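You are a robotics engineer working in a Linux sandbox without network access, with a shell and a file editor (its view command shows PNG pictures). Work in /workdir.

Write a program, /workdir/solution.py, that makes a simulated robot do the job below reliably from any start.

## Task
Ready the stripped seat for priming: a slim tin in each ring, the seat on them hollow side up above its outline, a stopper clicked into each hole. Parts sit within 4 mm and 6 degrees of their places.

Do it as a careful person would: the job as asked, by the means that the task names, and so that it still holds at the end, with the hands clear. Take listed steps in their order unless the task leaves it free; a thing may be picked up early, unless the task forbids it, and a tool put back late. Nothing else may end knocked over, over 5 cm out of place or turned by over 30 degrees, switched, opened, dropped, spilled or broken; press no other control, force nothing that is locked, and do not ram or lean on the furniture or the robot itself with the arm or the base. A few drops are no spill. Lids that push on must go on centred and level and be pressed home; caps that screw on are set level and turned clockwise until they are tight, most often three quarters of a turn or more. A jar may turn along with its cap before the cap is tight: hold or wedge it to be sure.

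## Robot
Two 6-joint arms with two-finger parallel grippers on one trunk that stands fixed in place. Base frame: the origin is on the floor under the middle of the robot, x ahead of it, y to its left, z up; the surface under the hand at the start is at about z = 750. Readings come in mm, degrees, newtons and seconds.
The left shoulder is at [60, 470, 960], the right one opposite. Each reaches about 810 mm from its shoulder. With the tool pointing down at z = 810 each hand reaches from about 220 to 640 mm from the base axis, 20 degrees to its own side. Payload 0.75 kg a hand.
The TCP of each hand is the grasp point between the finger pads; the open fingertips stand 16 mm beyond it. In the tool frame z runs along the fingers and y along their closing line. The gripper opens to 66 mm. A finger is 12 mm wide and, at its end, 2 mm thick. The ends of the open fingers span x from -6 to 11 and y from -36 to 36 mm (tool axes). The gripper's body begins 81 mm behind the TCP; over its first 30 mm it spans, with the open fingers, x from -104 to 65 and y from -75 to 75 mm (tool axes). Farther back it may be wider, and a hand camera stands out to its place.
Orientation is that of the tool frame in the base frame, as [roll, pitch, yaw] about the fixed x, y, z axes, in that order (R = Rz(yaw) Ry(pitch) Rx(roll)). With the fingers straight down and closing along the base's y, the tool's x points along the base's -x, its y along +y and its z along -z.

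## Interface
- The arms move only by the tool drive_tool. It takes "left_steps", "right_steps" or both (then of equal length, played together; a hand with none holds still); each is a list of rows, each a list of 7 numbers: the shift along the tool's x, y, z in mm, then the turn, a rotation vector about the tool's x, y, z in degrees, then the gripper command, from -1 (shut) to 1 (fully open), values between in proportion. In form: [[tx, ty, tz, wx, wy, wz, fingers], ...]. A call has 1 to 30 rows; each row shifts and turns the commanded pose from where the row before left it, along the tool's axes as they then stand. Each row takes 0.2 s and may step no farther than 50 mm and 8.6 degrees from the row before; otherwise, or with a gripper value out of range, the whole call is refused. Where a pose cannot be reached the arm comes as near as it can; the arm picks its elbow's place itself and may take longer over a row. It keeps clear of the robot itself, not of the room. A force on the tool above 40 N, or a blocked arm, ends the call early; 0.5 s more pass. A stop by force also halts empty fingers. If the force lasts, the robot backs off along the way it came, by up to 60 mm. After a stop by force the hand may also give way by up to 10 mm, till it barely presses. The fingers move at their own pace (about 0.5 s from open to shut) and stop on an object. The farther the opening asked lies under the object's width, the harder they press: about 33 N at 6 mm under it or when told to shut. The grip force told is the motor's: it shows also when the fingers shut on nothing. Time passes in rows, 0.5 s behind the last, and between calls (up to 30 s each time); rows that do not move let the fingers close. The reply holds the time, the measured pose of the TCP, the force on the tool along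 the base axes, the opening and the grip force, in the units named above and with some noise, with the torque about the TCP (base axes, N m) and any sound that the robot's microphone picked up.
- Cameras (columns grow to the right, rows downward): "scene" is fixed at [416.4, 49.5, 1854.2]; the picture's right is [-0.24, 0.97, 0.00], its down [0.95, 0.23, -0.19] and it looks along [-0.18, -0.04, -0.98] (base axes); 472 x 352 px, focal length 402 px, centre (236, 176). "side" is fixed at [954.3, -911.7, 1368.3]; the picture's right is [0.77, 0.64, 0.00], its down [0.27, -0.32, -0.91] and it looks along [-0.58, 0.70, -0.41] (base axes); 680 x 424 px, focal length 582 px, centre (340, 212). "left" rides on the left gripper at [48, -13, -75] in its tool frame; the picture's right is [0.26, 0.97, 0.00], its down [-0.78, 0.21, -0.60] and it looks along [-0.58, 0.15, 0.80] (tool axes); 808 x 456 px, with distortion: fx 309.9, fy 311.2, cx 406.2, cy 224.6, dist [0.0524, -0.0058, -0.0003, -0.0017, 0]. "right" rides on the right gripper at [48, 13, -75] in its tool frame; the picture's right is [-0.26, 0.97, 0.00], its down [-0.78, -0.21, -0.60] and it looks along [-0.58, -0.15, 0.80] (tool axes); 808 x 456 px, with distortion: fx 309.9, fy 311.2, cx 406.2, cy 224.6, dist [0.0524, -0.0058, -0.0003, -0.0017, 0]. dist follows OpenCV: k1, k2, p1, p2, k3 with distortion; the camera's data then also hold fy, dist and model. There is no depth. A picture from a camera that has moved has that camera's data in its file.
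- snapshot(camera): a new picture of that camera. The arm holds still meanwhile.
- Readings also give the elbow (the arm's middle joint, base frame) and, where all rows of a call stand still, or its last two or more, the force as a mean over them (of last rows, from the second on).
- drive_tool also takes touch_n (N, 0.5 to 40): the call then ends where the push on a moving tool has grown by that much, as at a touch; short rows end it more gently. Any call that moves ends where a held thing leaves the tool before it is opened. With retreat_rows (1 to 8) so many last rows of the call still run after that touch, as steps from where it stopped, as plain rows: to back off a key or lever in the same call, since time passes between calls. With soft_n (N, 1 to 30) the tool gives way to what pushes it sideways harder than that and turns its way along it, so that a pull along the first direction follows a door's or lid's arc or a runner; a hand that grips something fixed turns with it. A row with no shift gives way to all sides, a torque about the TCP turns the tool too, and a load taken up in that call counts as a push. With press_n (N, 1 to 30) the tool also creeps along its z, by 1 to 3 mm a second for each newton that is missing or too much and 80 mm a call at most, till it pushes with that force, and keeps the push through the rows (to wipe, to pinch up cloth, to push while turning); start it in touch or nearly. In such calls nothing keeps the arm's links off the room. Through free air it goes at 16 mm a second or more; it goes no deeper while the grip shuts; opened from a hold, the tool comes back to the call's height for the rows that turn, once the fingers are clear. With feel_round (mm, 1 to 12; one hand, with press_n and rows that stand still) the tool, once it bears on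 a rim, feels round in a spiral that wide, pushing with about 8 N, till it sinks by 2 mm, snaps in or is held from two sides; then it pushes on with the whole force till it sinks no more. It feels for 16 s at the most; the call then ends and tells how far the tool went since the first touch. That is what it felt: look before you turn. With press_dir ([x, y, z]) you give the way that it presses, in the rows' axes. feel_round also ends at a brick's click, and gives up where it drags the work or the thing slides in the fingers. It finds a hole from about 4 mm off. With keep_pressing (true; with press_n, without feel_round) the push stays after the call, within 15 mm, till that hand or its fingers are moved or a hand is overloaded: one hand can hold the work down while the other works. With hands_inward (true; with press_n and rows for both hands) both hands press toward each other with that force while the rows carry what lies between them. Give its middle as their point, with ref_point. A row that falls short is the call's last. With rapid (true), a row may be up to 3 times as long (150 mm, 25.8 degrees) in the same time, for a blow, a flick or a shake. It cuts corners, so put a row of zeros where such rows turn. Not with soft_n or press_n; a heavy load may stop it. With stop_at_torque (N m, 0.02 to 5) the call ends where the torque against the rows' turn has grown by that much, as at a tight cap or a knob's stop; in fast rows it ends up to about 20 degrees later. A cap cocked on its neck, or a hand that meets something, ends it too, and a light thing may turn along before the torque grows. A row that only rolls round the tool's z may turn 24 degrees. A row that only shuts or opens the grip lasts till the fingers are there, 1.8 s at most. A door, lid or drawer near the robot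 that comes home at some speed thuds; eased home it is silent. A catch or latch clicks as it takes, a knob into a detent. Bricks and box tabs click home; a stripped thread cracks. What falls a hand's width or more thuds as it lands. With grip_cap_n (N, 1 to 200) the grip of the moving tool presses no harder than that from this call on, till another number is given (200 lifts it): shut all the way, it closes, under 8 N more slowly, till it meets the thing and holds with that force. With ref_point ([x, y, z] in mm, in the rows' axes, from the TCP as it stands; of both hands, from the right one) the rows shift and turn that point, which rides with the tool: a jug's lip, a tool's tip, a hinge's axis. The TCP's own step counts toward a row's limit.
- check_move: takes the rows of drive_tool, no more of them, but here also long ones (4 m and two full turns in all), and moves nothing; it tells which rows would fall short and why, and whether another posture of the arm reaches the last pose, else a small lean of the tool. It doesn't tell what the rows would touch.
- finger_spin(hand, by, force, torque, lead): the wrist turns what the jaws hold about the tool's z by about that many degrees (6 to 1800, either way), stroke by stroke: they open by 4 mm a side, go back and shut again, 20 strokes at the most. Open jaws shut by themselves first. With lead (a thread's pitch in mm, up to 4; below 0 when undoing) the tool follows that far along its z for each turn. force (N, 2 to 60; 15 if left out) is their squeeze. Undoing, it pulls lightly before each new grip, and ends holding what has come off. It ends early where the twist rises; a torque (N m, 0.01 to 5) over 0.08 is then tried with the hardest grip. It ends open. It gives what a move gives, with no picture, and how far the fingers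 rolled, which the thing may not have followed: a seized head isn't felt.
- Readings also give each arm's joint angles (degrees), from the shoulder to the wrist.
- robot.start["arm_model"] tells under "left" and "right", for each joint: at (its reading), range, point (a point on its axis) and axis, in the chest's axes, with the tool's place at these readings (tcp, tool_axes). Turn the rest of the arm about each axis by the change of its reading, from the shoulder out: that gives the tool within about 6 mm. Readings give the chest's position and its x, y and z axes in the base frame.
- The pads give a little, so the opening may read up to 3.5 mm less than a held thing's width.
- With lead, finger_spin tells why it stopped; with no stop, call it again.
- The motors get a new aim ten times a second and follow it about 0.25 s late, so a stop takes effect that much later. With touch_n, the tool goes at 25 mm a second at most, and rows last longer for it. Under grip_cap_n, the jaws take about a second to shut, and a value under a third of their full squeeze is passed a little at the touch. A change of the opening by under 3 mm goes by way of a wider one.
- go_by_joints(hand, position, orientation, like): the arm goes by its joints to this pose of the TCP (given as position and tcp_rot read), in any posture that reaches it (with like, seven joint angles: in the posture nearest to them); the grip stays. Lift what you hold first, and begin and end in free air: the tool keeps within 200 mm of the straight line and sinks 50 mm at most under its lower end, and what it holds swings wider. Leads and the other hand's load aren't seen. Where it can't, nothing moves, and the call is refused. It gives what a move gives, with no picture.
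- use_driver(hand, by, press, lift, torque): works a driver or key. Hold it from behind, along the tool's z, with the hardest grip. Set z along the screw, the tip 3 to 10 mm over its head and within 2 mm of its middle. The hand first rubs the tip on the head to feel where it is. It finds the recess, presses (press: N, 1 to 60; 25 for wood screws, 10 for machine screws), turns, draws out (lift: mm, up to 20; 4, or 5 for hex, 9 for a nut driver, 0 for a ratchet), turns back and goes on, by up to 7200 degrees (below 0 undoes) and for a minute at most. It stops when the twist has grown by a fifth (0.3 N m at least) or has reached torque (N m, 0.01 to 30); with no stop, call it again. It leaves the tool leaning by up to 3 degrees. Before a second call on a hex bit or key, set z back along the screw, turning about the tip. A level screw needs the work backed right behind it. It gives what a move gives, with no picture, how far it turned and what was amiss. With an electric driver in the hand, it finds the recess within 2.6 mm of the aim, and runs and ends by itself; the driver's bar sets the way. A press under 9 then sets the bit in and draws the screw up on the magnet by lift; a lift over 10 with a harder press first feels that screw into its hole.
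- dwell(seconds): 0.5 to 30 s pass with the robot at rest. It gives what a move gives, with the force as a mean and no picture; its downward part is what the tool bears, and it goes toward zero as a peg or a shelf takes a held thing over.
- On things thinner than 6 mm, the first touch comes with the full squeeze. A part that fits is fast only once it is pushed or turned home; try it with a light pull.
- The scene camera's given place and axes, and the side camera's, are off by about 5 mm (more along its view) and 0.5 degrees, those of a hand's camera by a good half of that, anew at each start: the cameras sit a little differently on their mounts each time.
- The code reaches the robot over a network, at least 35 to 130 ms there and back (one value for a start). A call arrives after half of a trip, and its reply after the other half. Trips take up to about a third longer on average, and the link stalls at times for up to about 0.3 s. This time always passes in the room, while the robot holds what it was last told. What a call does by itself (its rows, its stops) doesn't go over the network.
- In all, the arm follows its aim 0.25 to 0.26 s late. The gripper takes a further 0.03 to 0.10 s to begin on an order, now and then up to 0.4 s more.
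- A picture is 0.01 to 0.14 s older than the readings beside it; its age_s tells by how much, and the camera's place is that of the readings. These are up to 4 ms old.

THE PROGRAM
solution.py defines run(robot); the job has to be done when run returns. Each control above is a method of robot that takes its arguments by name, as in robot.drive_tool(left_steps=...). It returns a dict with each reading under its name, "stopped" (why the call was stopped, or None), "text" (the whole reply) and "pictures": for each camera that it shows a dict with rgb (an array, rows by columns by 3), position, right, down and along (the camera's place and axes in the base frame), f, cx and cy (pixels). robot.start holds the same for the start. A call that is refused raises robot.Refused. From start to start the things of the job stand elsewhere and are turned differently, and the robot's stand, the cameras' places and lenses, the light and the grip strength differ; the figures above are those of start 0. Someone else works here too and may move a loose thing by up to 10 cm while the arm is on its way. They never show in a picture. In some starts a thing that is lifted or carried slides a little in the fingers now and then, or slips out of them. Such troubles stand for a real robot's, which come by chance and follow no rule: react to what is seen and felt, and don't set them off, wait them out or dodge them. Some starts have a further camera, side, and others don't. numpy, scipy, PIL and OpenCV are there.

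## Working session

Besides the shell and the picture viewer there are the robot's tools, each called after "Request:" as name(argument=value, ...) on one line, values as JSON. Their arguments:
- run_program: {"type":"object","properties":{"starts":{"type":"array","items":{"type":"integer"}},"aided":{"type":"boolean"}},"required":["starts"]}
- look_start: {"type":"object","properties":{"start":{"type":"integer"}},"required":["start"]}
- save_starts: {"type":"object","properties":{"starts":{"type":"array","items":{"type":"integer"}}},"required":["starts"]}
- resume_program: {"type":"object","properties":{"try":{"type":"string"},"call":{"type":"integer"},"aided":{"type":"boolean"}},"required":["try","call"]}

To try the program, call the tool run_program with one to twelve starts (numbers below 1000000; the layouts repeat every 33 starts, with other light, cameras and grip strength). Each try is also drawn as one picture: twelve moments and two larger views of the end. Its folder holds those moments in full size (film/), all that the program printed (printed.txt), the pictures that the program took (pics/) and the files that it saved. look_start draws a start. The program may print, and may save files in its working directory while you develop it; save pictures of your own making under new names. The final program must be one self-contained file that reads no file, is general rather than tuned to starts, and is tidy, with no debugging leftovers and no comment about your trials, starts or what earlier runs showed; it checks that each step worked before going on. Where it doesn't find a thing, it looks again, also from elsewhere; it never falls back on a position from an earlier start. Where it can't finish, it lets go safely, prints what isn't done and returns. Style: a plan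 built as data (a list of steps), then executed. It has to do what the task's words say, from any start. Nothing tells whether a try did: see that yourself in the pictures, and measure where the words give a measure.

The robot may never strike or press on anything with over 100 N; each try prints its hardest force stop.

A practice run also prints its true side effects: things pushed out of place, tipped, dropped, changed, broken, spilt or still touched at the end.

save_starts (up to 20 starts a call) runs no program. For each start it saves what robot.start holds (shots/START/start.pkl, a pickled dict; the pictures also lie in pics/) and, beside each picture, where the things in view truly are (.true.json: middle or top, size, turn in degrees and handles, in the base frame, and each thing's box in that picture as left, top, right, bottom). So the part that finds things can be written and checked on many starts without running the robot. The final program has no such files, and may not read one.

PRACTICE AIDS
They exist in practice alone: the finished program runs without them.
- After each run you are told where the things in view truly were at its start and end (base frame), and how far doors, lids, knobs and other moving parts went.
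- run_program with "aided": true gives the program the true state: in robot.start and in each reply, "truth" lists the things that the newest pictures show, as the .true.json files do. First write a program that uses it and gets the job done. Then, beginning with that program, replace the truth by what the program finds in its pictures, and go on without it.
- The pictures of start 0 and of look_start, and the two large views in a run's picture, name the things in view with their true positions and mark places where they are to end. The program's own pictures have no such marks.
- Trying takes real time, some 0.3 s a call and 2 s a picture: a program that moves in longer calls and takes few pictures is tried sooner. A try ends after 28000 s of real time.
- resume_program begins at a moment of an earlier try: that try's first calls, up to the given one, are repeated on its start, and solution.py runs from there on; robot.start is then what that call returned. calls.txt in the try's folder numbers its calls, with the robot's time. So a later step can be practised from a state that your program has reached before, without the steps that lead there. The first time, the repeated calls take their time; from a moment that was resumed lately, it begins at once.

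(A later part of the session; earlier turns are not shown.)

```bash
cd /workdir; ls; wc -l src/*.py
```

```text
again.py
ba_board.pkl
ba_board.py
ba_fing.pkl
ba_fing.py
ba_seat.py
ba_seat2.py
ba_seat3.py
ba_st.py
ba_tin.py
build.sh
dump.py
e1.py
e2.py
e3.py
e4.py
e5.py
e6.py
ed.py
ev.py
fake.py
fit0.py
hd.py
held_018.pkl
hv.py
k1.py
k2.py
k3.py
k4.py
kin0.py
kin1.py
kin2.py
kin3.py
lg.py
lib.py
lst.py
mont.py
nt.sh
p.py
p1.py
p10.py
p2.py
p3.py
p4.py
p5.py
p6.py
p7.py
p8.py
p9.py
p_common.py
pics
probe_head.py
pu.py
pv.py
q1.py
q2.py
rp.py
runs
sh.py
shots
solution.py
src
src_017
src_018
src_020
src_022
st14.py
st15.py
start0
state.py
t1.py
t2.py
t3.py
t4.py
t5.py
t6.py
t7.py
u1.py
u10.py
u11.py
u12.py
u13.py
u2.py
u3.py
u4.py
u5.py
u6.py
u7.py
u8.py
u9.py
util.py
v
x.py
   117 src/a_geometry.py
   254 src/b_pictures.py
   157 src/c_models.py
   326 src/d_arm.py
    66 src/dev.py
   147 src/e_room.py
   154 src/f_sight.py
   349 src/g_plans.py
   362 src/h_job.py
   254 src/i_steps.py
  2186 total
```

```bash
cd /workdir; cat src/i_steps.py
```

```text
# ---------------------------------------------------------------- the steps

def find_the_board(job):
    """Parks the arms, finds the board from above, and lets each hand learn its errors from the board."""
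    for arm in job.arms:
        job.body.follow({arm: arm.sweep(arm.q, arm.parked)})
        arm.rejoin()
    board = scene = None
    for camera in (name for name in ("scene", "side") if name in job.body.cameras and board is None):
        picture = job.body.snap(camera)
        board, scene = find_board(picture), scene or picture
    expect(board is not None, "the board is not in sight")
    job.scene = inv(board) @ scene.T
    room = Room(inv(pose(board[:3, 3] * [1, 1, 0] + (BENCH_IN_BASE - BENCH) * Z, about(Z, yaw_of(board)))))
    for arm in job.arms:
        arm.base = room.base
    job.room = room
    try:
        for arm in job.arms:
            located = 0
            for yaw, lean in ((-30, 12), (15, 24), (-60, 24), (0, 0), (45, 12), (-15, 36)):
                if located < 3:
                    job.view(arm, OUTLINE + 30 * arm.side * Y, 300, lean=lean, yaw=yaw * arm.side)
                    if not arm.mount_known:
                        arm.find_mount(arm.snap())
                    located += job.look(arm).located
            expect(located >= 2, f"the {arm.name} hand does not see the board")
    except Trouble:
        job.room = None
        raise


def find_the_parts(job):
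    """Looks for the seat, the tins and the stoppers from above and with the right hand, from other sides each time."""
    job.surveys += 1
    for arm in job.arms:
        arm.allow_for_shift(3.0)
    above, arm = job.overview(), job.arms[1]
    seats = [find_seat(above, 0, (-150, -80), (130, 500))] + [find_seat(above, TIN_HEIGHT, (-60, -160), (60, -10))] * (len(job.set_tins) == 2)
    seats = [seat for seat in seats if seat and seat.foot[2] + norm(seat.foot - OUTLINE) > 40]
    if not seats:
        job.view(job.arms[0], [0, 330 - 110 * (job.surveys % 3), 0], 360, lean=12)
        seats = [seat for seat in [find_seat(job.look(job.arms[0]), 0, (-150, 0), (130, 500))] if seat]
    expect(seats, "the seat is not in sight")
    T = levelled(max(seats, key=lambda seat: seat.share).T)
    if job.seat is None:
        job.seat = Thing("seat", T)
        job.room.things.append(job.seat)
    job.seat_is(T)
    job.seat_ready = job.seat_measured = False
    if not job.seat_on_tins():
        job.set_tins = {}
    pictures = [above]
    for y in (-480, -290, -80) + (160,) * (job.surveys > 2):
        job.view(arm if y < 0 else job.arms[0], [0, y, 20], 340, lean=(24, 12, 36)[job.surveys % 3 - 1], yaw=(0, 35, -35)[job.surveys % 3 - 1])
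        pictures.append(job.look(arm if y < 0 else job.arms[0]))
    things = [job.seat, *job.set_tins.values(), *job.clicked.values()]
    for kind, count in (("tin", 2 - len(job.set_tins)), ("stopper", 3 - len(job.clicked))):
        seen = [thing for picture in pictures for thing in find_things(picture, kind, job.room)] if count else []
        if job.seat_on_tins() and count:
            seen += [thing for picture in pictures for thing in find_things(picture, kind, job.room, (-110, -260), (110, 90), TIN_HEIGHT)]
        found = agreed([t for t in seen if all(norm(t.middle - done.middle) > 25 for done in things[1:])])
        things += found[:count]
        job.room.things = list(things)
        expect(len(found) >= count, f"a {kind} is not in sight")
    for number, ring in enumerate(RINGS):
        for tin in job.loose("tin"):
            if norm((tin.foot - ring)[:2]) < 20:
                job.inspect(arm, tin)
                if in_ring(tin, ring):
                    job.set_tins[number] = tin
    job.known = True


def in_the_way(job):
    """The stoppers that are where the seat is slid and taken up, or that would be hard to get at beside it."""
    if job.seat_on_tins():
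        return []
    return [t for t in job.loose("stopper") if t.foot[1] > -100 or t.tilt > 45
            or saddle_distance(t.middle[None] - OUTLINE)[0] < np.interp(t.middle[0], [-40, 40], [50, 90])]


def clear_the_way(job):
    """Stands a stopper aside, if need be by way of a spot midway, or after moving a tin that bars the way to it."""
    stoppers = in_the_way(job)
    if (job.stand_near(stoppers, ASIDE, 100) or job.stand_near([t for t in stoppers if t.foot[1] > -60], MIDWAY, -np.inf)
            or any(job.turn_round(t) for t in stoppers if t.tilt > 45)):
        return
    tins = sorted(job.loose("tin"), key=lambda tin: min(norm(tin.foot - t.foot) for t in stoppers))
    expect(job.stand_near(tins[:1], ASIDE - 100 * Y, 100), "no hand can get at a stopper that is in the way")


def stand_a_tin(job):
    for number, ring in sorted(enumerate(RINGS), key=lambda entry: -entry[1][1]):
        tin = number not in job.set_tins and job.move(job.arms, job.loose("tin"), upright_at(ring), RING_HEIGHT)
        if tin:
            if in_ring(tin, ring):
                job.set_tins[number] = tin
            return
    tins = job.loose("tin")
    expect(any(job.turn_round(t) for t in tins if t.tilt > 45) or job.stand_near(tins, MIDWAY, -np.inf), "no hand can get at a tin")


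def slide_the_seat(job):
    """One hand slides and turns the seat on the board, to where both hands can take it up."""
    job.view(job.arms[0], job.seat.hull(), 340, lean=12)
    expect(job.look_at_seat(job.arms[0], 4 * AT_REST).fit, "the seat is not where it was")
    goal, cost = plan_pick_up_place(job.arms, job.room, job.seat)
    if plan_carry(job.arms, job.room, job.seat, [job.seat.T])[0][0] < cost + 1.5 and abs(yaw_of(job.seat.T)) < 100:
        job.seat_ready = True
        return
    arm, grip, way = plan_drag(job.arms, job.room, job.seat, goal)
    job.park(job.other(arm))
    arm.open_to(PINCH_OPENING)
    job.travel(arm, hover(job.seat.T @ grip))
    job.pinch(arm, grip)
    job.shut_on_rim([arm])
    job.slide(arm, *[shifted(S @ grip, Z) for S in way], stride=15, twist=5, free=False)
    job.seat_is(arm.tool @ inv(grip))
    job.leave_seat([arm])


def lift_the_seat(job):
    """Both hands carry the seat onto the tins."""
    holds, start = job.grip_seat(), job.seat.T
    up, over = shifted(start, CARRY_HEIGHT * Z), shifted(SEAT_PLACE, (CARRY_HEIGHT - TIN_HEIGHT) * Z)
    job.carry(holds, [start, shifted(start, 25 * Z)], 6, force=SEAT_SHARE * Z)
    for arm, hold in holds.items():
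        seat = fit_thing(job.snap(arm), job.seat.at(arm.tool @ inv(hold)), ASKEW)
        dev("lifted", arm.name, dg(gap(seat.T, arm.tool @ inv(hold))), seat.share, arm.opening)
        expect(arm.opening > 1.5 and (seat.share < 0.45 or seat.tilt < 12), "the seat does not come up level")
    job.carry(holds, [shifted(start, 25 * Z), up, over, shifted(SEAT_PLACE, 8 * Z)], 15, force=SEAT_SHARE * Z)
    job.centre_seat(holds, 5, force=SEAT_SHARE * Z)
    job.carry(holds, [shifted(SEAT_PLACE, 5 * Z), shifted(SEAT_PLACE, -Z)], 2, force=SEAT_SHARE * Z, free=False)
    job.centre_seat(holds, 0, force=SEAT_SHARE / 2 * Z)
    job.seat_is(SEAT_PLACE)
    job.leave_seat(job.arms)
    job.measure_seat()


def seat_in_place(job):
    far, turned = job.seat_error()
    return job.seat_measured and far < 2.3 + 0.12 * job.trims and turned < 2.5


def trim_the_seat(job):
    """Measures where the seat lies on the tins; both hands slide it into place if it is off."""
    if not job.seat_measured:
        job.measure_seat()
        return
    job.trims += 1
    holds = job.grip_seat()
    job.carry(holds, [job.seat.T, SEAT_PLACE], 3, force=SEAT_SHARE / 2 * Z)
    job.centre_seat(holds, 0, force=SEAT_SHARE / 2 * Z)
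    job.seat_is(SEAT_PLACE)
    job.leave_seat(job.arms)
    job.measure_seat()


def click_a_stopper(job, number):
    """One hand holds the seat down while the other pushes a stopper into a hole."""
    hole = apply(job.seat.T, HOLES[number])
    holders = {arm: presses(job.other(arm), hole, job.room) for arm in job.arms}
    stoppers = [t for t in job.loose("stopper") if norm(t.middle - hole) < 32] or job.loose("stopper")
    arm = job.take(job.arms, stoppers, lambda arm, held, room: plan_insertion(arm, held, hole, room, holders[arm])[0])
    if arm is None:
        hand_over_a_stopper(job)
        return
    _, T, press = plan_insertion(arm, arm.held, hole, job.room, holders[arm])
    expect(T is not None, "the stopper cannot be pushed in as it is held")
    spin, holder = (T @ arm.held.T)[:3, :3], job.other(arm)
    job.travel(arm, shifted(T, 40 * Z))
    job.check_hold(arm, job.look_at_seat(arm))
    job.seat_measured = False
    job.hold_seat_down(holder, press)
    expect(job.push_in(arm, number, spin), "the stopper does not snap in")
    job.pushed[number] = job.release(arm, 12)
    job.stop_holding(holder)
    job.look_at_seat(arm)


def hand_over_a_stopper(job):
    """Stands a stopper in the seat where either hand can take it, or first brings it within better reach."""
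    awkward_ones = [t for t in job.loose("stopper") if t.tilt > 45 or norm(t.foot - RELAY) > 15]
    lying = [t for t in awkward_ones if t.tilt > 45]
    job.seat_measured = False
    expect(job.move(job.arms, awkward_ones, upright_at(RELAY)) or job.stand_near(lying, ASIDE, 100)
           or any(job.turn_round(t) for t in lying), "no hand can bring a stopper to its hole")


def parked(job):
    return all(abs(arm.q - arm.parked).max() < 0.1 for arm in job.arms)


def let_go(job):
    """Sets down whatever the hands hold, and draws them back."""
    job.known = False
    gripping = [arm for arm in job.arms if arm.grip < -0.9 and not arm.held]
    for arm in (arm for arm in gripping if arm.opening < 1.5):
        job.stop_holding(arm)
    pinching = [arm for arm in gripping if arm.opening >= 1.5]
    if pinching:
        job.lower_seat(pinching)
        job.leave_seat(pinching)
    for arm in job.arms:
        if arm.held and arm.opening > 6:
            with contextlib.suppress(Trouble):
                job.park(job.other(arm))
                job.put_away(arm)
        if arm.held and arm.opening > 6:
            thing = arm.held.at(arm.tool @ arm.held.T)
            arm.line(shifted(arm.tool, (job.room.ground(thing.middle) - thing.hull()[:, 2].min()) * Z), stride=6, free=False, touch_n=14)
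        if arm.held:
            job.room.things.remove(job.release(arm))


Step = collections.namedtuple("Step", "aim reached action attempts")

PLAN = [
    Step("the board is found", lambda job: job.room is not None, find_the_board, 3),
    Step("the parts are found", lambda job: job.known, find_the_parts, 16),
    Step("no stopper is in the way", lambda job: not in_the_way(job), clear_the_way, 14),
    Step("a tin stands in each ring", lambda job: len(job.set_tins) == 2, stand_a_tin, 10),
    Step("the seat lies within reach of both hands", lambda job: job.seat_ready or job.seat_on_tins(), slide_the_seat, 12),
    Step("the seat lies on the tins", lambda job: job.seat_on_tins(), lift_the_seat, 4),
    Step("the seat lies above its outline", lambda job: seat_in_place(job) or job.clicked and job.seat_error()[0] < 9, trim_the_seat, 14),
    *[Step(f"a stopper is clicked into the {name} hole", lambda job, k=k: k in job.clicked, lambda job, k=k: click_a_stopper(job, k), 6)
      for k, name in ((2, "far rear"), (1, "near rear"), (0, "nose"))],
    Step("the seat still lies above its outline", seat_in_place, trim_the_seat, 8),
    Step("the hands are clear", parked, lambda job: job.park(*job.arms), 3),
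]


def run(robot):
    job, attempts = Job(robot), collections.Counter()
    while True:
        step = next((step for step in PLAN if not step.reached(job)), None)
        if step is None:
            print("Done: the seat is ready for priming.")
            return
        attempts[step] += 1
        if attempts[step] > step.attempts:
            break
        try:
            step.action(job)
        except MISHAPS as trouble:
            print(f"Not yet so that {step.aim}: {trouble}.")
            with contextlib.suppress(*MISHAPS):
                let_go(job)
    with contextlib.suppress(*MISHAPS):
        job.park(*job.arms)
    print("Not done:", "; ".join(later.aim for later in PLAN[PLAN.index(step):-1]) + ".")
```

```bash
cd /workdir; cat src/h_job.py
```

```text
# ---------------------------------------------------------------- looking and handling

AT_REST = spread([3, 3, 0.2], [0.15, 0.15, 1.5])     # how unsure a known seat's pose is when it lies flat
ASIDE = np.array([15.0, -365.0, 0.0])       # where things that are in the way go
MIDWAY = np.array([-75.0, -110.0, 0.0])      # where both hands reach
RELAY = np.array([0.0, -70.0, TIN_HEIGHT + SEAT_FLOOR])     # in the seat, over the tins, where both hands reach
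SEARCH = [(0, 0), (0, 0), (1.5, 0), (-1.5, 0), (0, 0), (0, 1.3), (0, -1.3), (2.7, 0), (-2.7, 0), (0, 0)]     # offsets tried at a hole
ASKEW = spread([4, 4, 3], [2, 2, 2])


def in_ring(tin, ring):
    return norm((tin.foot - ring)[:2]) < 4.5 and tin.foot[2] < 3 and tin.tilt < 3.5


def eased(holds):
    """The holds on the seat, set as far apart as the hands are, so that these do not strain against each other."""
    (one, A), (two, B) = holds.items()
    span = (A - B)[:3, 3]
    slack = (norm((one.tool - two.tool)[:3, 3]) - norm(span)) / 2 * unit(span)
    return {one: shifted(A, slack), two: shifted(B, -slack)}


class Job:
    """The robot, what it knows of the room, and the moves that the steps are made of."""

    def __init__(self, robot):
        self.body = Body(robot)
        self.arms = self.body.arms
        self.room = self.seat = self.scene = None
        self.known = False      # the parts have been found since anything last went wrong
        self.surveys = 0
        self.set_tins = {}      # number of the ring: its tin
        self.pushed = {}        # number of the hole: the stopper that snapped into it
        self.seat_ready = self.seat_measured = False
        self.trims = 0
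        self.unbound = {}       # what each arm knew of its joints before it took hold of the seat

    def other(self, arm):
        return self.arms[arm is self.arms[0]]

    def holds_fast(self, number):
        """Whether the last sound from a hole was a snap, rather than the pop of a stopper that came loose."""
        holes = apply(SEAT_PLACE, HOLES)
        return [sound for sound, hands in self.body.sounds if cdist(holes, hands).min(1).argmin() == number][-1:] == ["snap"]

    @property
    def clicked(self):
        return {number: stopper for number, stopper in self.pushed.items() if self.holds_fast(number)}

    def loose(self, kind):
        placed = [*self.set_tins.values(), *self.clicked.values()]
        return [thing for thing in self.room.things if thing.kind == kind and thing not in placed]

    def seat_on_tins(self):
        return self.seat.foot[2] > TIN_HEIGHT - 10

    def seat_is(self, T):
        """Notes the seat's pose; stoppers that are in it go along."""
        for stopper in (t for t in self.room.things if t.kind == "stopper" and t.foot[2] > self.seat.foot[2] + 1):
            if saddle_distance(apply(inv(self.seat.T), [stopper.foot]))[0] < 0:
                stopper.T = T @ inv(self.seat.T) @ stopper.T
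        self.seat.T = T

    # -- getting about

    def go(self, arm, q):
        path = route(arm, q, self.room, bulk(self.other(arm)))
        if path is None:
            raise Trouble(f"the {arm.name} arm has no clear way")
        expect(not self.body.follow({arm: path}), f"the {arm.name} arm was stopped on its way")

    def travel(self, arm, T):
        self.go(arm, arm.path([T])[0])

    def park(self, *arms):
        for arm in arms:
            if abs(arm.q - arm.parked).max() > 0.1:
                self.go(arm, arm.parked)
                arm.rejoin()

    def slide(self, arm, *goals, **options):
        expect(not arm.line(*goals, **options), f"the {arm.name} hand was stopped")

    def near(self, arm, T, way, distances):
        """Nears the pose T from one side, in stages: joints that keep going one way come to rest most exactly."""
        for distance in distances:
            self.slide(arm, shifted(T, distance * way), stride=5)

    # -- looking

    def snap(self, arm):
        """A picture in which the other arm counts as hiding what is behind it."""
        picture, other = arm.snap(), bulk(self.other(arm))
        picture.hidden |= picture.silhouette([box(b[:3] - b[3], b[:3] + b[3]) for b in other if b[3] > 5]
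                                             + [apply(self.other(arm).tool, part) for part in finger_bodies(self.other(arm).opening)], 4)
        return picture

    def covers(self, arm, but=None):
        return [t.hull() for t in self.room.things if t is not but] + ([apply(arm.tool, arm.held.hull())] if arm.held else [])

    def look(self, arm):
        picture = self.snap(arm)
        picture.located = arm.locate(picture, self.covers(arm)) is not None
        return picture

    def look_at_seat(self, arm, unsure=AT_REST):
        """Takes a picture and, if the seat shows in it, notes where that is as this arm reckons places."""
        picture, flat = self.snap(arm), levelled(self.seat.T)
        covers = [t.hull() for t in self.room.things if t.kind == "stopper" or t.foot[2] > flat[2, 3] - 50 and t.kind == "tin"]
        covers += [apply(arm.tool, arm.held.hull())] if arm.held else []
        picture.fit = (arm.locate(picture, covers, self.seat.at(flat), unsure)
                       or arm.locate(picture, covers, self.seat.at(flat), 9 * unsure))
        if picture.fit:
            self.seat_is(nudged(flat, picture.fit.x[6:]))
        return picture

    def view(self, arm, points, distance, **wishes):
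        """Takes the hand's camera to where it sees the points."""
        self.park(self.other(arm))
        _, T = plan_view(arm, np.array(points, float, ndmin=2), distance, self.room, **wishes)
        expect(T is not None, f"the {arm.name} hand gets no view of its work")
        self.travel(arm, T)
        if arm.grip < 1:
            arm.open_to(66)

    def overview(self):
        """A picture from the scene camera with the arms out of the way, placed by the board."""
        self.park(*self.arms)
        picture = self.body.snap("scene")
        picture.T = self.scene
        return picture

    def inspect(self, arm, thing):
        """Looks closely at a tin or stopper, and notes how it stands or lies."""
        self.view(arm, thing.middle, 150 + 2.5 * thing.radius, lean=12 * (thing.kind == "tin"))
        picture = self.look(arm)
        around = 35 + 2 * thing.radius
        found = find_things(picture, thing.kind, self.room, thing.middle[:2] - around, thing.middle[:2] + around,
                            self.room.ground(thing.middle))
        found = [t for t in found if norm(t.middle - thing.middle) < 12 + thing.radius]
        expect(found, f"a {thing.kind} is not where it was")
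        thing.T = found[0].T

    def check_hold(self, arm, picture):
        """Checks that the tin or stopper is between the fingers, and measures how it sits there."""
        expect(abs(arm.opening + 1.3 - 2 * arm.held.radius) < 3.5, f"the {arm.held.kind} is not in the hand")
        seen = fit_held(picture, arm.mount, arm.held, arm.opening, -arm.tool[2, :3])
        if seen.share > 0.45:
            arm.held.T = seen.T
        arm.held.share = seen.share

    # -- tins and stoppers

    def take(self, arms, things, use):
        """Takes up one of the things, in the way that is best for its use. Returns the arm, or None if there is no way."""
        _, way = plan_taking(arms, things, self.room, use)
        if way is None:
            return None
        arm, thing, _ = way
        self.inspect(arm, thing)
        _, way = plan_taking([arm], [thing], self.room, use)
        expect(way, f"the {thing.kind} cannot be taken as it lies")
        grasp, approach = inv(thing.T) @ way[2], APPROACH[thing.kind]
        arm.open_to(opening_for(thing))
        self.travel(arm, backed(way[2], approach))
        for part in (0.7, 0.55):
            seen = fit_thing(self.look(arm), thing, spread([2.5, 2.5, 1.2], [1.5, 1.5, 3 * (thing.tilt > 45) + 0.1]))
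            expect(seen.share > 0.42, f"the {thing.kind} is not where it was")
            thing.T, G = seen.T, seen.T @ grasp
            self.slide(arm, backed(G, part * approach))
        arm.settle(backed(G, 0.53 * approach), 3.2)
        self.near(arm, G, -approach * G[:3, 2], (0.36, 0.17, 0))
        expect(arm.miss(G, PAD) < 9 and arm.settle(G, 2.5, PAD) < 5, f"the fingers do not get round the {thing.kind}")
        arm.open_to(0)
        self.room.things.remove(thing)
        thing.T = centred(thing, inv(arm.tool) @ thing.T)
        arm.held = thing
        self.slide(arm, shifted(G, 40 * Z), stride=10)
        self.check_hold(arm, self.snap(arm))
        return arm

    def release(self, arm, wider=0.0):
        """Opens the hand before it eases off, so as not to pull, and draws it back. Returns the thing, as it is thought to rest."""
        thing, arm.held = arm.held, None
        thing.T = arm.tool @ thing.T
        self.room.things.append(thing)
        arm.open_to(opening_for(thing) + wider)
        self.body.relax([arm])
        arm.line(backed(arm.tool, APPROACH[thing.kind]), stride=10)
        return thing

    def put(self, arm, goals, rim=0.0):
        """Sets the held thing down in one of the goal poses, into a rim of the given height, and lets go."""
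        _, T = plan_setting(arm, arm.held, goals, self.room)
        expect(T is not None, f"the {arm.held.kind} cannot be set down as it is held")
        goal = T @ arm.held.T
        self.travel(arm, shifted(T, 40 * Z))
        for tries_left in (3, 2, 1, 0):
            for heights in ((24, 16), (10, 4)):
                self.check_hold(arm, self.look_at_seat(arm) if goal[2, 3] > TIN_HEIGHT else self.look(arm))
                T = goal @ inv(arm.held.T)
                self.near(arm, shifted(T, rim * Z), Z, heights)
            arm.settle(shifted(T, (rim + 4) * Z), 2.0, arm.held.foot)
            self.slide(arm, shifted(T, -2.5 * Z), stride=3, free=False)
            if apply(arm.tool, arm.held.foot)[2] < goal[2, 3] + max(rim / 2, 4) or not tries_left:
                break
            self.slide(arm, shifted(T, 40 * Z), stride=6, free=False)
        thing = self.release(arm)
        thing.T = goal
        return thing

    def put_away(self, arm):
        """Sets the held thing down on a free spot near by: upright if the hand can, else as it hangs."""
        thing = arm.held.at(arm.tool @ arm.held.T)
        spots = free_spots(self.room, thing, thing.middle, 60)
        if thing.kind == "stopper" and self.seat_on_tins():
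            spots.append(RELAY)
        for goals in [upright_at(spot) for spot in spots] + [as_it_is_at(thing, spot) for spot in spots]:
            if plan_setting(arm, arm.held, goals, self.room)[1] is not None:
                self.put(arm, goals)
                return

    def move(self, arms, things, goals, rim=0.0):
        """Moves one of the things to one of the goal poses and looks at it there. Returns it, or None if there is no way."""
        arm = self.take(arms, things, setting(goals))
        if arm is None:
            return None
        thing = self.put(arm, goals, rim)
        self.inspect(arm, thing)
        return thing

    def stand_near(self, things, near, apart_from_seat):
        """Stands one of the things on a free spot. Returns it, or None if there is no way."""
        for spot in free_spots(self.room, things[0], near, apart_from_seat) if things else ():
            thing = self.move(self.arms, things, upright_at(spot))
            if thing:
                return thing
        return None

    def turn_round(self, thing):
        """Lays a lying thing down anew, so that a hand can stand it up. Returns it, or None if there is no way."""
        for spot in free_spots(self.room, thing, ASIDE, 70):
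            goals = [T for T in as_it_is_at(thing, spot)
                     if plan_taking(self.arms[1:], [thing.at(T)], self.room.but([thing]), setting(upright_at(spot)))[0] < 5]
            if goals and self.move(self.arms, [thing], goals):
                return thing
        return None

    # -- the seat

    def pinch(self, arm, grip):
        """Brings the open fingers astride the seat's rim. Returns the seat's pose as this arm reckons places."""
        expect(self.look_at_seat(arm).fit, "the seat is not where it was")
        T = self.seat.T @ grip
        self.near(arm, T, Z, (30, 22, 14, 7, 0))
        arm.settle(T, 1.8, PAD)
        return self.seat.T

    def shut_on_rim(self, arms):
        self.unbound = {arm: arm.middle for arm in arms}
        self.body.open_to(arms, 0)
        expect(all(1.5 < arm.opening < 7 for arm in arms), "the seat's rim is not between the fingers")

    def lower_seat(self, arms):
        """The hands that still pinch the seat sink until it rests."""
        drop = min(apply(arm.tool, TIPS)[:, 2].min() for arm in arms) - SEAT_FLOOR - 2
        if drop > 5:
            self.body.follow({arm: arm.path([shifted(arm.tool, -drop * part * Z) for part in np.linspace(0.04, 1, 25)])
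                              for arm in arms}, free=False, touch_n=12)

    def leave_seat(self, arms):
        for arm in arms:
            arm.middle = self.unbound.get(arm, arm.middle)
        self.body.relax(arms)
        self.body.open_to(arms, PINCH_OPENING)
        for arm in arms:
            arm.line(shifted(arm.tool, 25 * Z), hover(arm.tool), stride=12)

    def carry(self, holds, stops, stride, **options):
        """Leads the seat, held by both hands, through poses."""
        poses = [stops[0]]
        for S in stops[1:]:
            poses += between(poses[-1], S, stride, 4)
        paths = {arm: arm.path([S @ hold for S in poses[1:]]) for arm, hold in eased(holds).items()}
        expect(not self.body.follow(paths, **options), "the seat was stopped or lost on its way")

    def grip_seat(self):
        """Both hands pinch the seat. Returns each hand's pose in the seat's frame."""
        self.measure_seat()
        _, grips = plan_carry(self.arms, self.room, self.seat, [self.seat.T])[0]
        self.seat_ready = grips is not None
        expect(grips, "the hands cannot both reach the seat")
        for arm, grip in zip(self.arms, grips):
            arm.open_to(PINCH_OPENING)
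            self.travel(arm, hover(self.seat.T @ grip))
        seen = {arm: self.pinch(arm, grip) for arm, grip in zip(self.arms, grips)}
        holds = {arm: inv(seen[arm]) @ arm.tool for arm in self.arms}
        self.seat_measured = False
        self.shut_on_rim(self.arms)
        return holds

    def centre_seat(self, holds, height, **options):
        """Corrects both hands until the seat is over its place, so high above the tins."""
        goal = shifted(SEAT_PLACE, height * Z)
        for _ in range(6):
            misses = [(arm.tool - goal @ hold)[:2, 3] for arm, hold in eased(holds).items()]
            if norm(np.mean(misses, 0)) < 0.8 and max(map(norm, misses)) < 3:
                break
            self.carry(holds, [goal, goal], 5, **options)

    def measure_seat(self):
        """Has each hand look at the seat and the board together, and notes the weighted mean."""
        start, seen = levelled(self.seat.T), []
        for arm in self.arms[::-1]:
            self.view(arm, np.vstack([self.seat.hull(), saddle(0, 0, 40)[0] + OUTLINE]), 400, lean=24)
            fit = self.look_at_seat(arm, 2 * AT_REST).fit
            if fit:
                seen.append((np.linalg.inv(fit.cov[6:, 6:] + spread(0.3, 0.1)), gap(self.seat.T, start)))
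        expect(seen, "the seat is not where it was")
        self.seat_is(nudged(start, np.linalg.solve(sum(weight for weight, _ in seen), sum(weight @ d for weight, d in seen))))
        self.seat_measured = True

    def seat_error(self):
        """How far the seat is from its place, in millimetres and degrees."""
        d = gap(self.seat.T, SEAT_PLACE)
        return norm(d[:3]), np.degrees(norm(d[3:]))

    def hold_seat_down(self, arm, T):
        arm.open_to(0)
        self.travel(arm, hover(T))
        self.look_at_seat(arm)
        self.near(arm, T, Z, (22, 13, 6))
        self.slide(arm, shifted(T, -1.5 * Z), stride=2, free=False, force=-HOLD_DOWN * Z)

    def stop_holding(self, arm):
        self.body.relax([arm])
        arm.line(shifted(arm.tool, 12 * Z), hover(arm.tool), stride=5, free=False)

    def push_in(self, arm, number, spin):
        """Guides the held stopper's stem from well above into its hole and pushes until it snaps. Returns whether it did."""
        for ahead, aside in SEARCH:
            self.check_hold(arm, self.look_at_seat(arm, AT_REST / 4))
            home, foot = apply(self.seat.T, HOLES[number] - STEM * Z), arm.held.foot
            T = pose(home, spin) @ inv(arm.held.T)
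            T = shifted(T, ahead * unit(cross(T[:3, 1], Z)) + aside * T[:3, 1])
            self.near(arm, shifted(T, STEM * Z), Z, (22, 15, 9, 3))
            arm.settle(shifted(T, (STEM + 3) * Z), 1.8, foot)
            before = apply(arm.tool, foot) - home
            self.slide(arm, shifted(T, -Z), stride=2, free=False)
            dev("push", ahead, aside, before, apply(arm.tool, foot) - home, self.holds_fast(number))
            for force in (5, 10, 16):
                if self.holds_fast(number) or force > 5 and apply(arm.tool, foot)[2] - home[2] > STEM - 1.7:
                    break
                self.body.follow({arm: arm.path([shifted(T, -Z)])}, -force * Z, free=False)
                dev("  force", force, apply(arm.tool, foot) - home, self.holds_fast(number))
            if self.holds_fast(number):
                return True
            self.body.relax([arm])
            self.slide(arm, shifted(arm.tool, 5 * Z), shifted(T, 40 * Z), stride=7, free=False)
        return False
```

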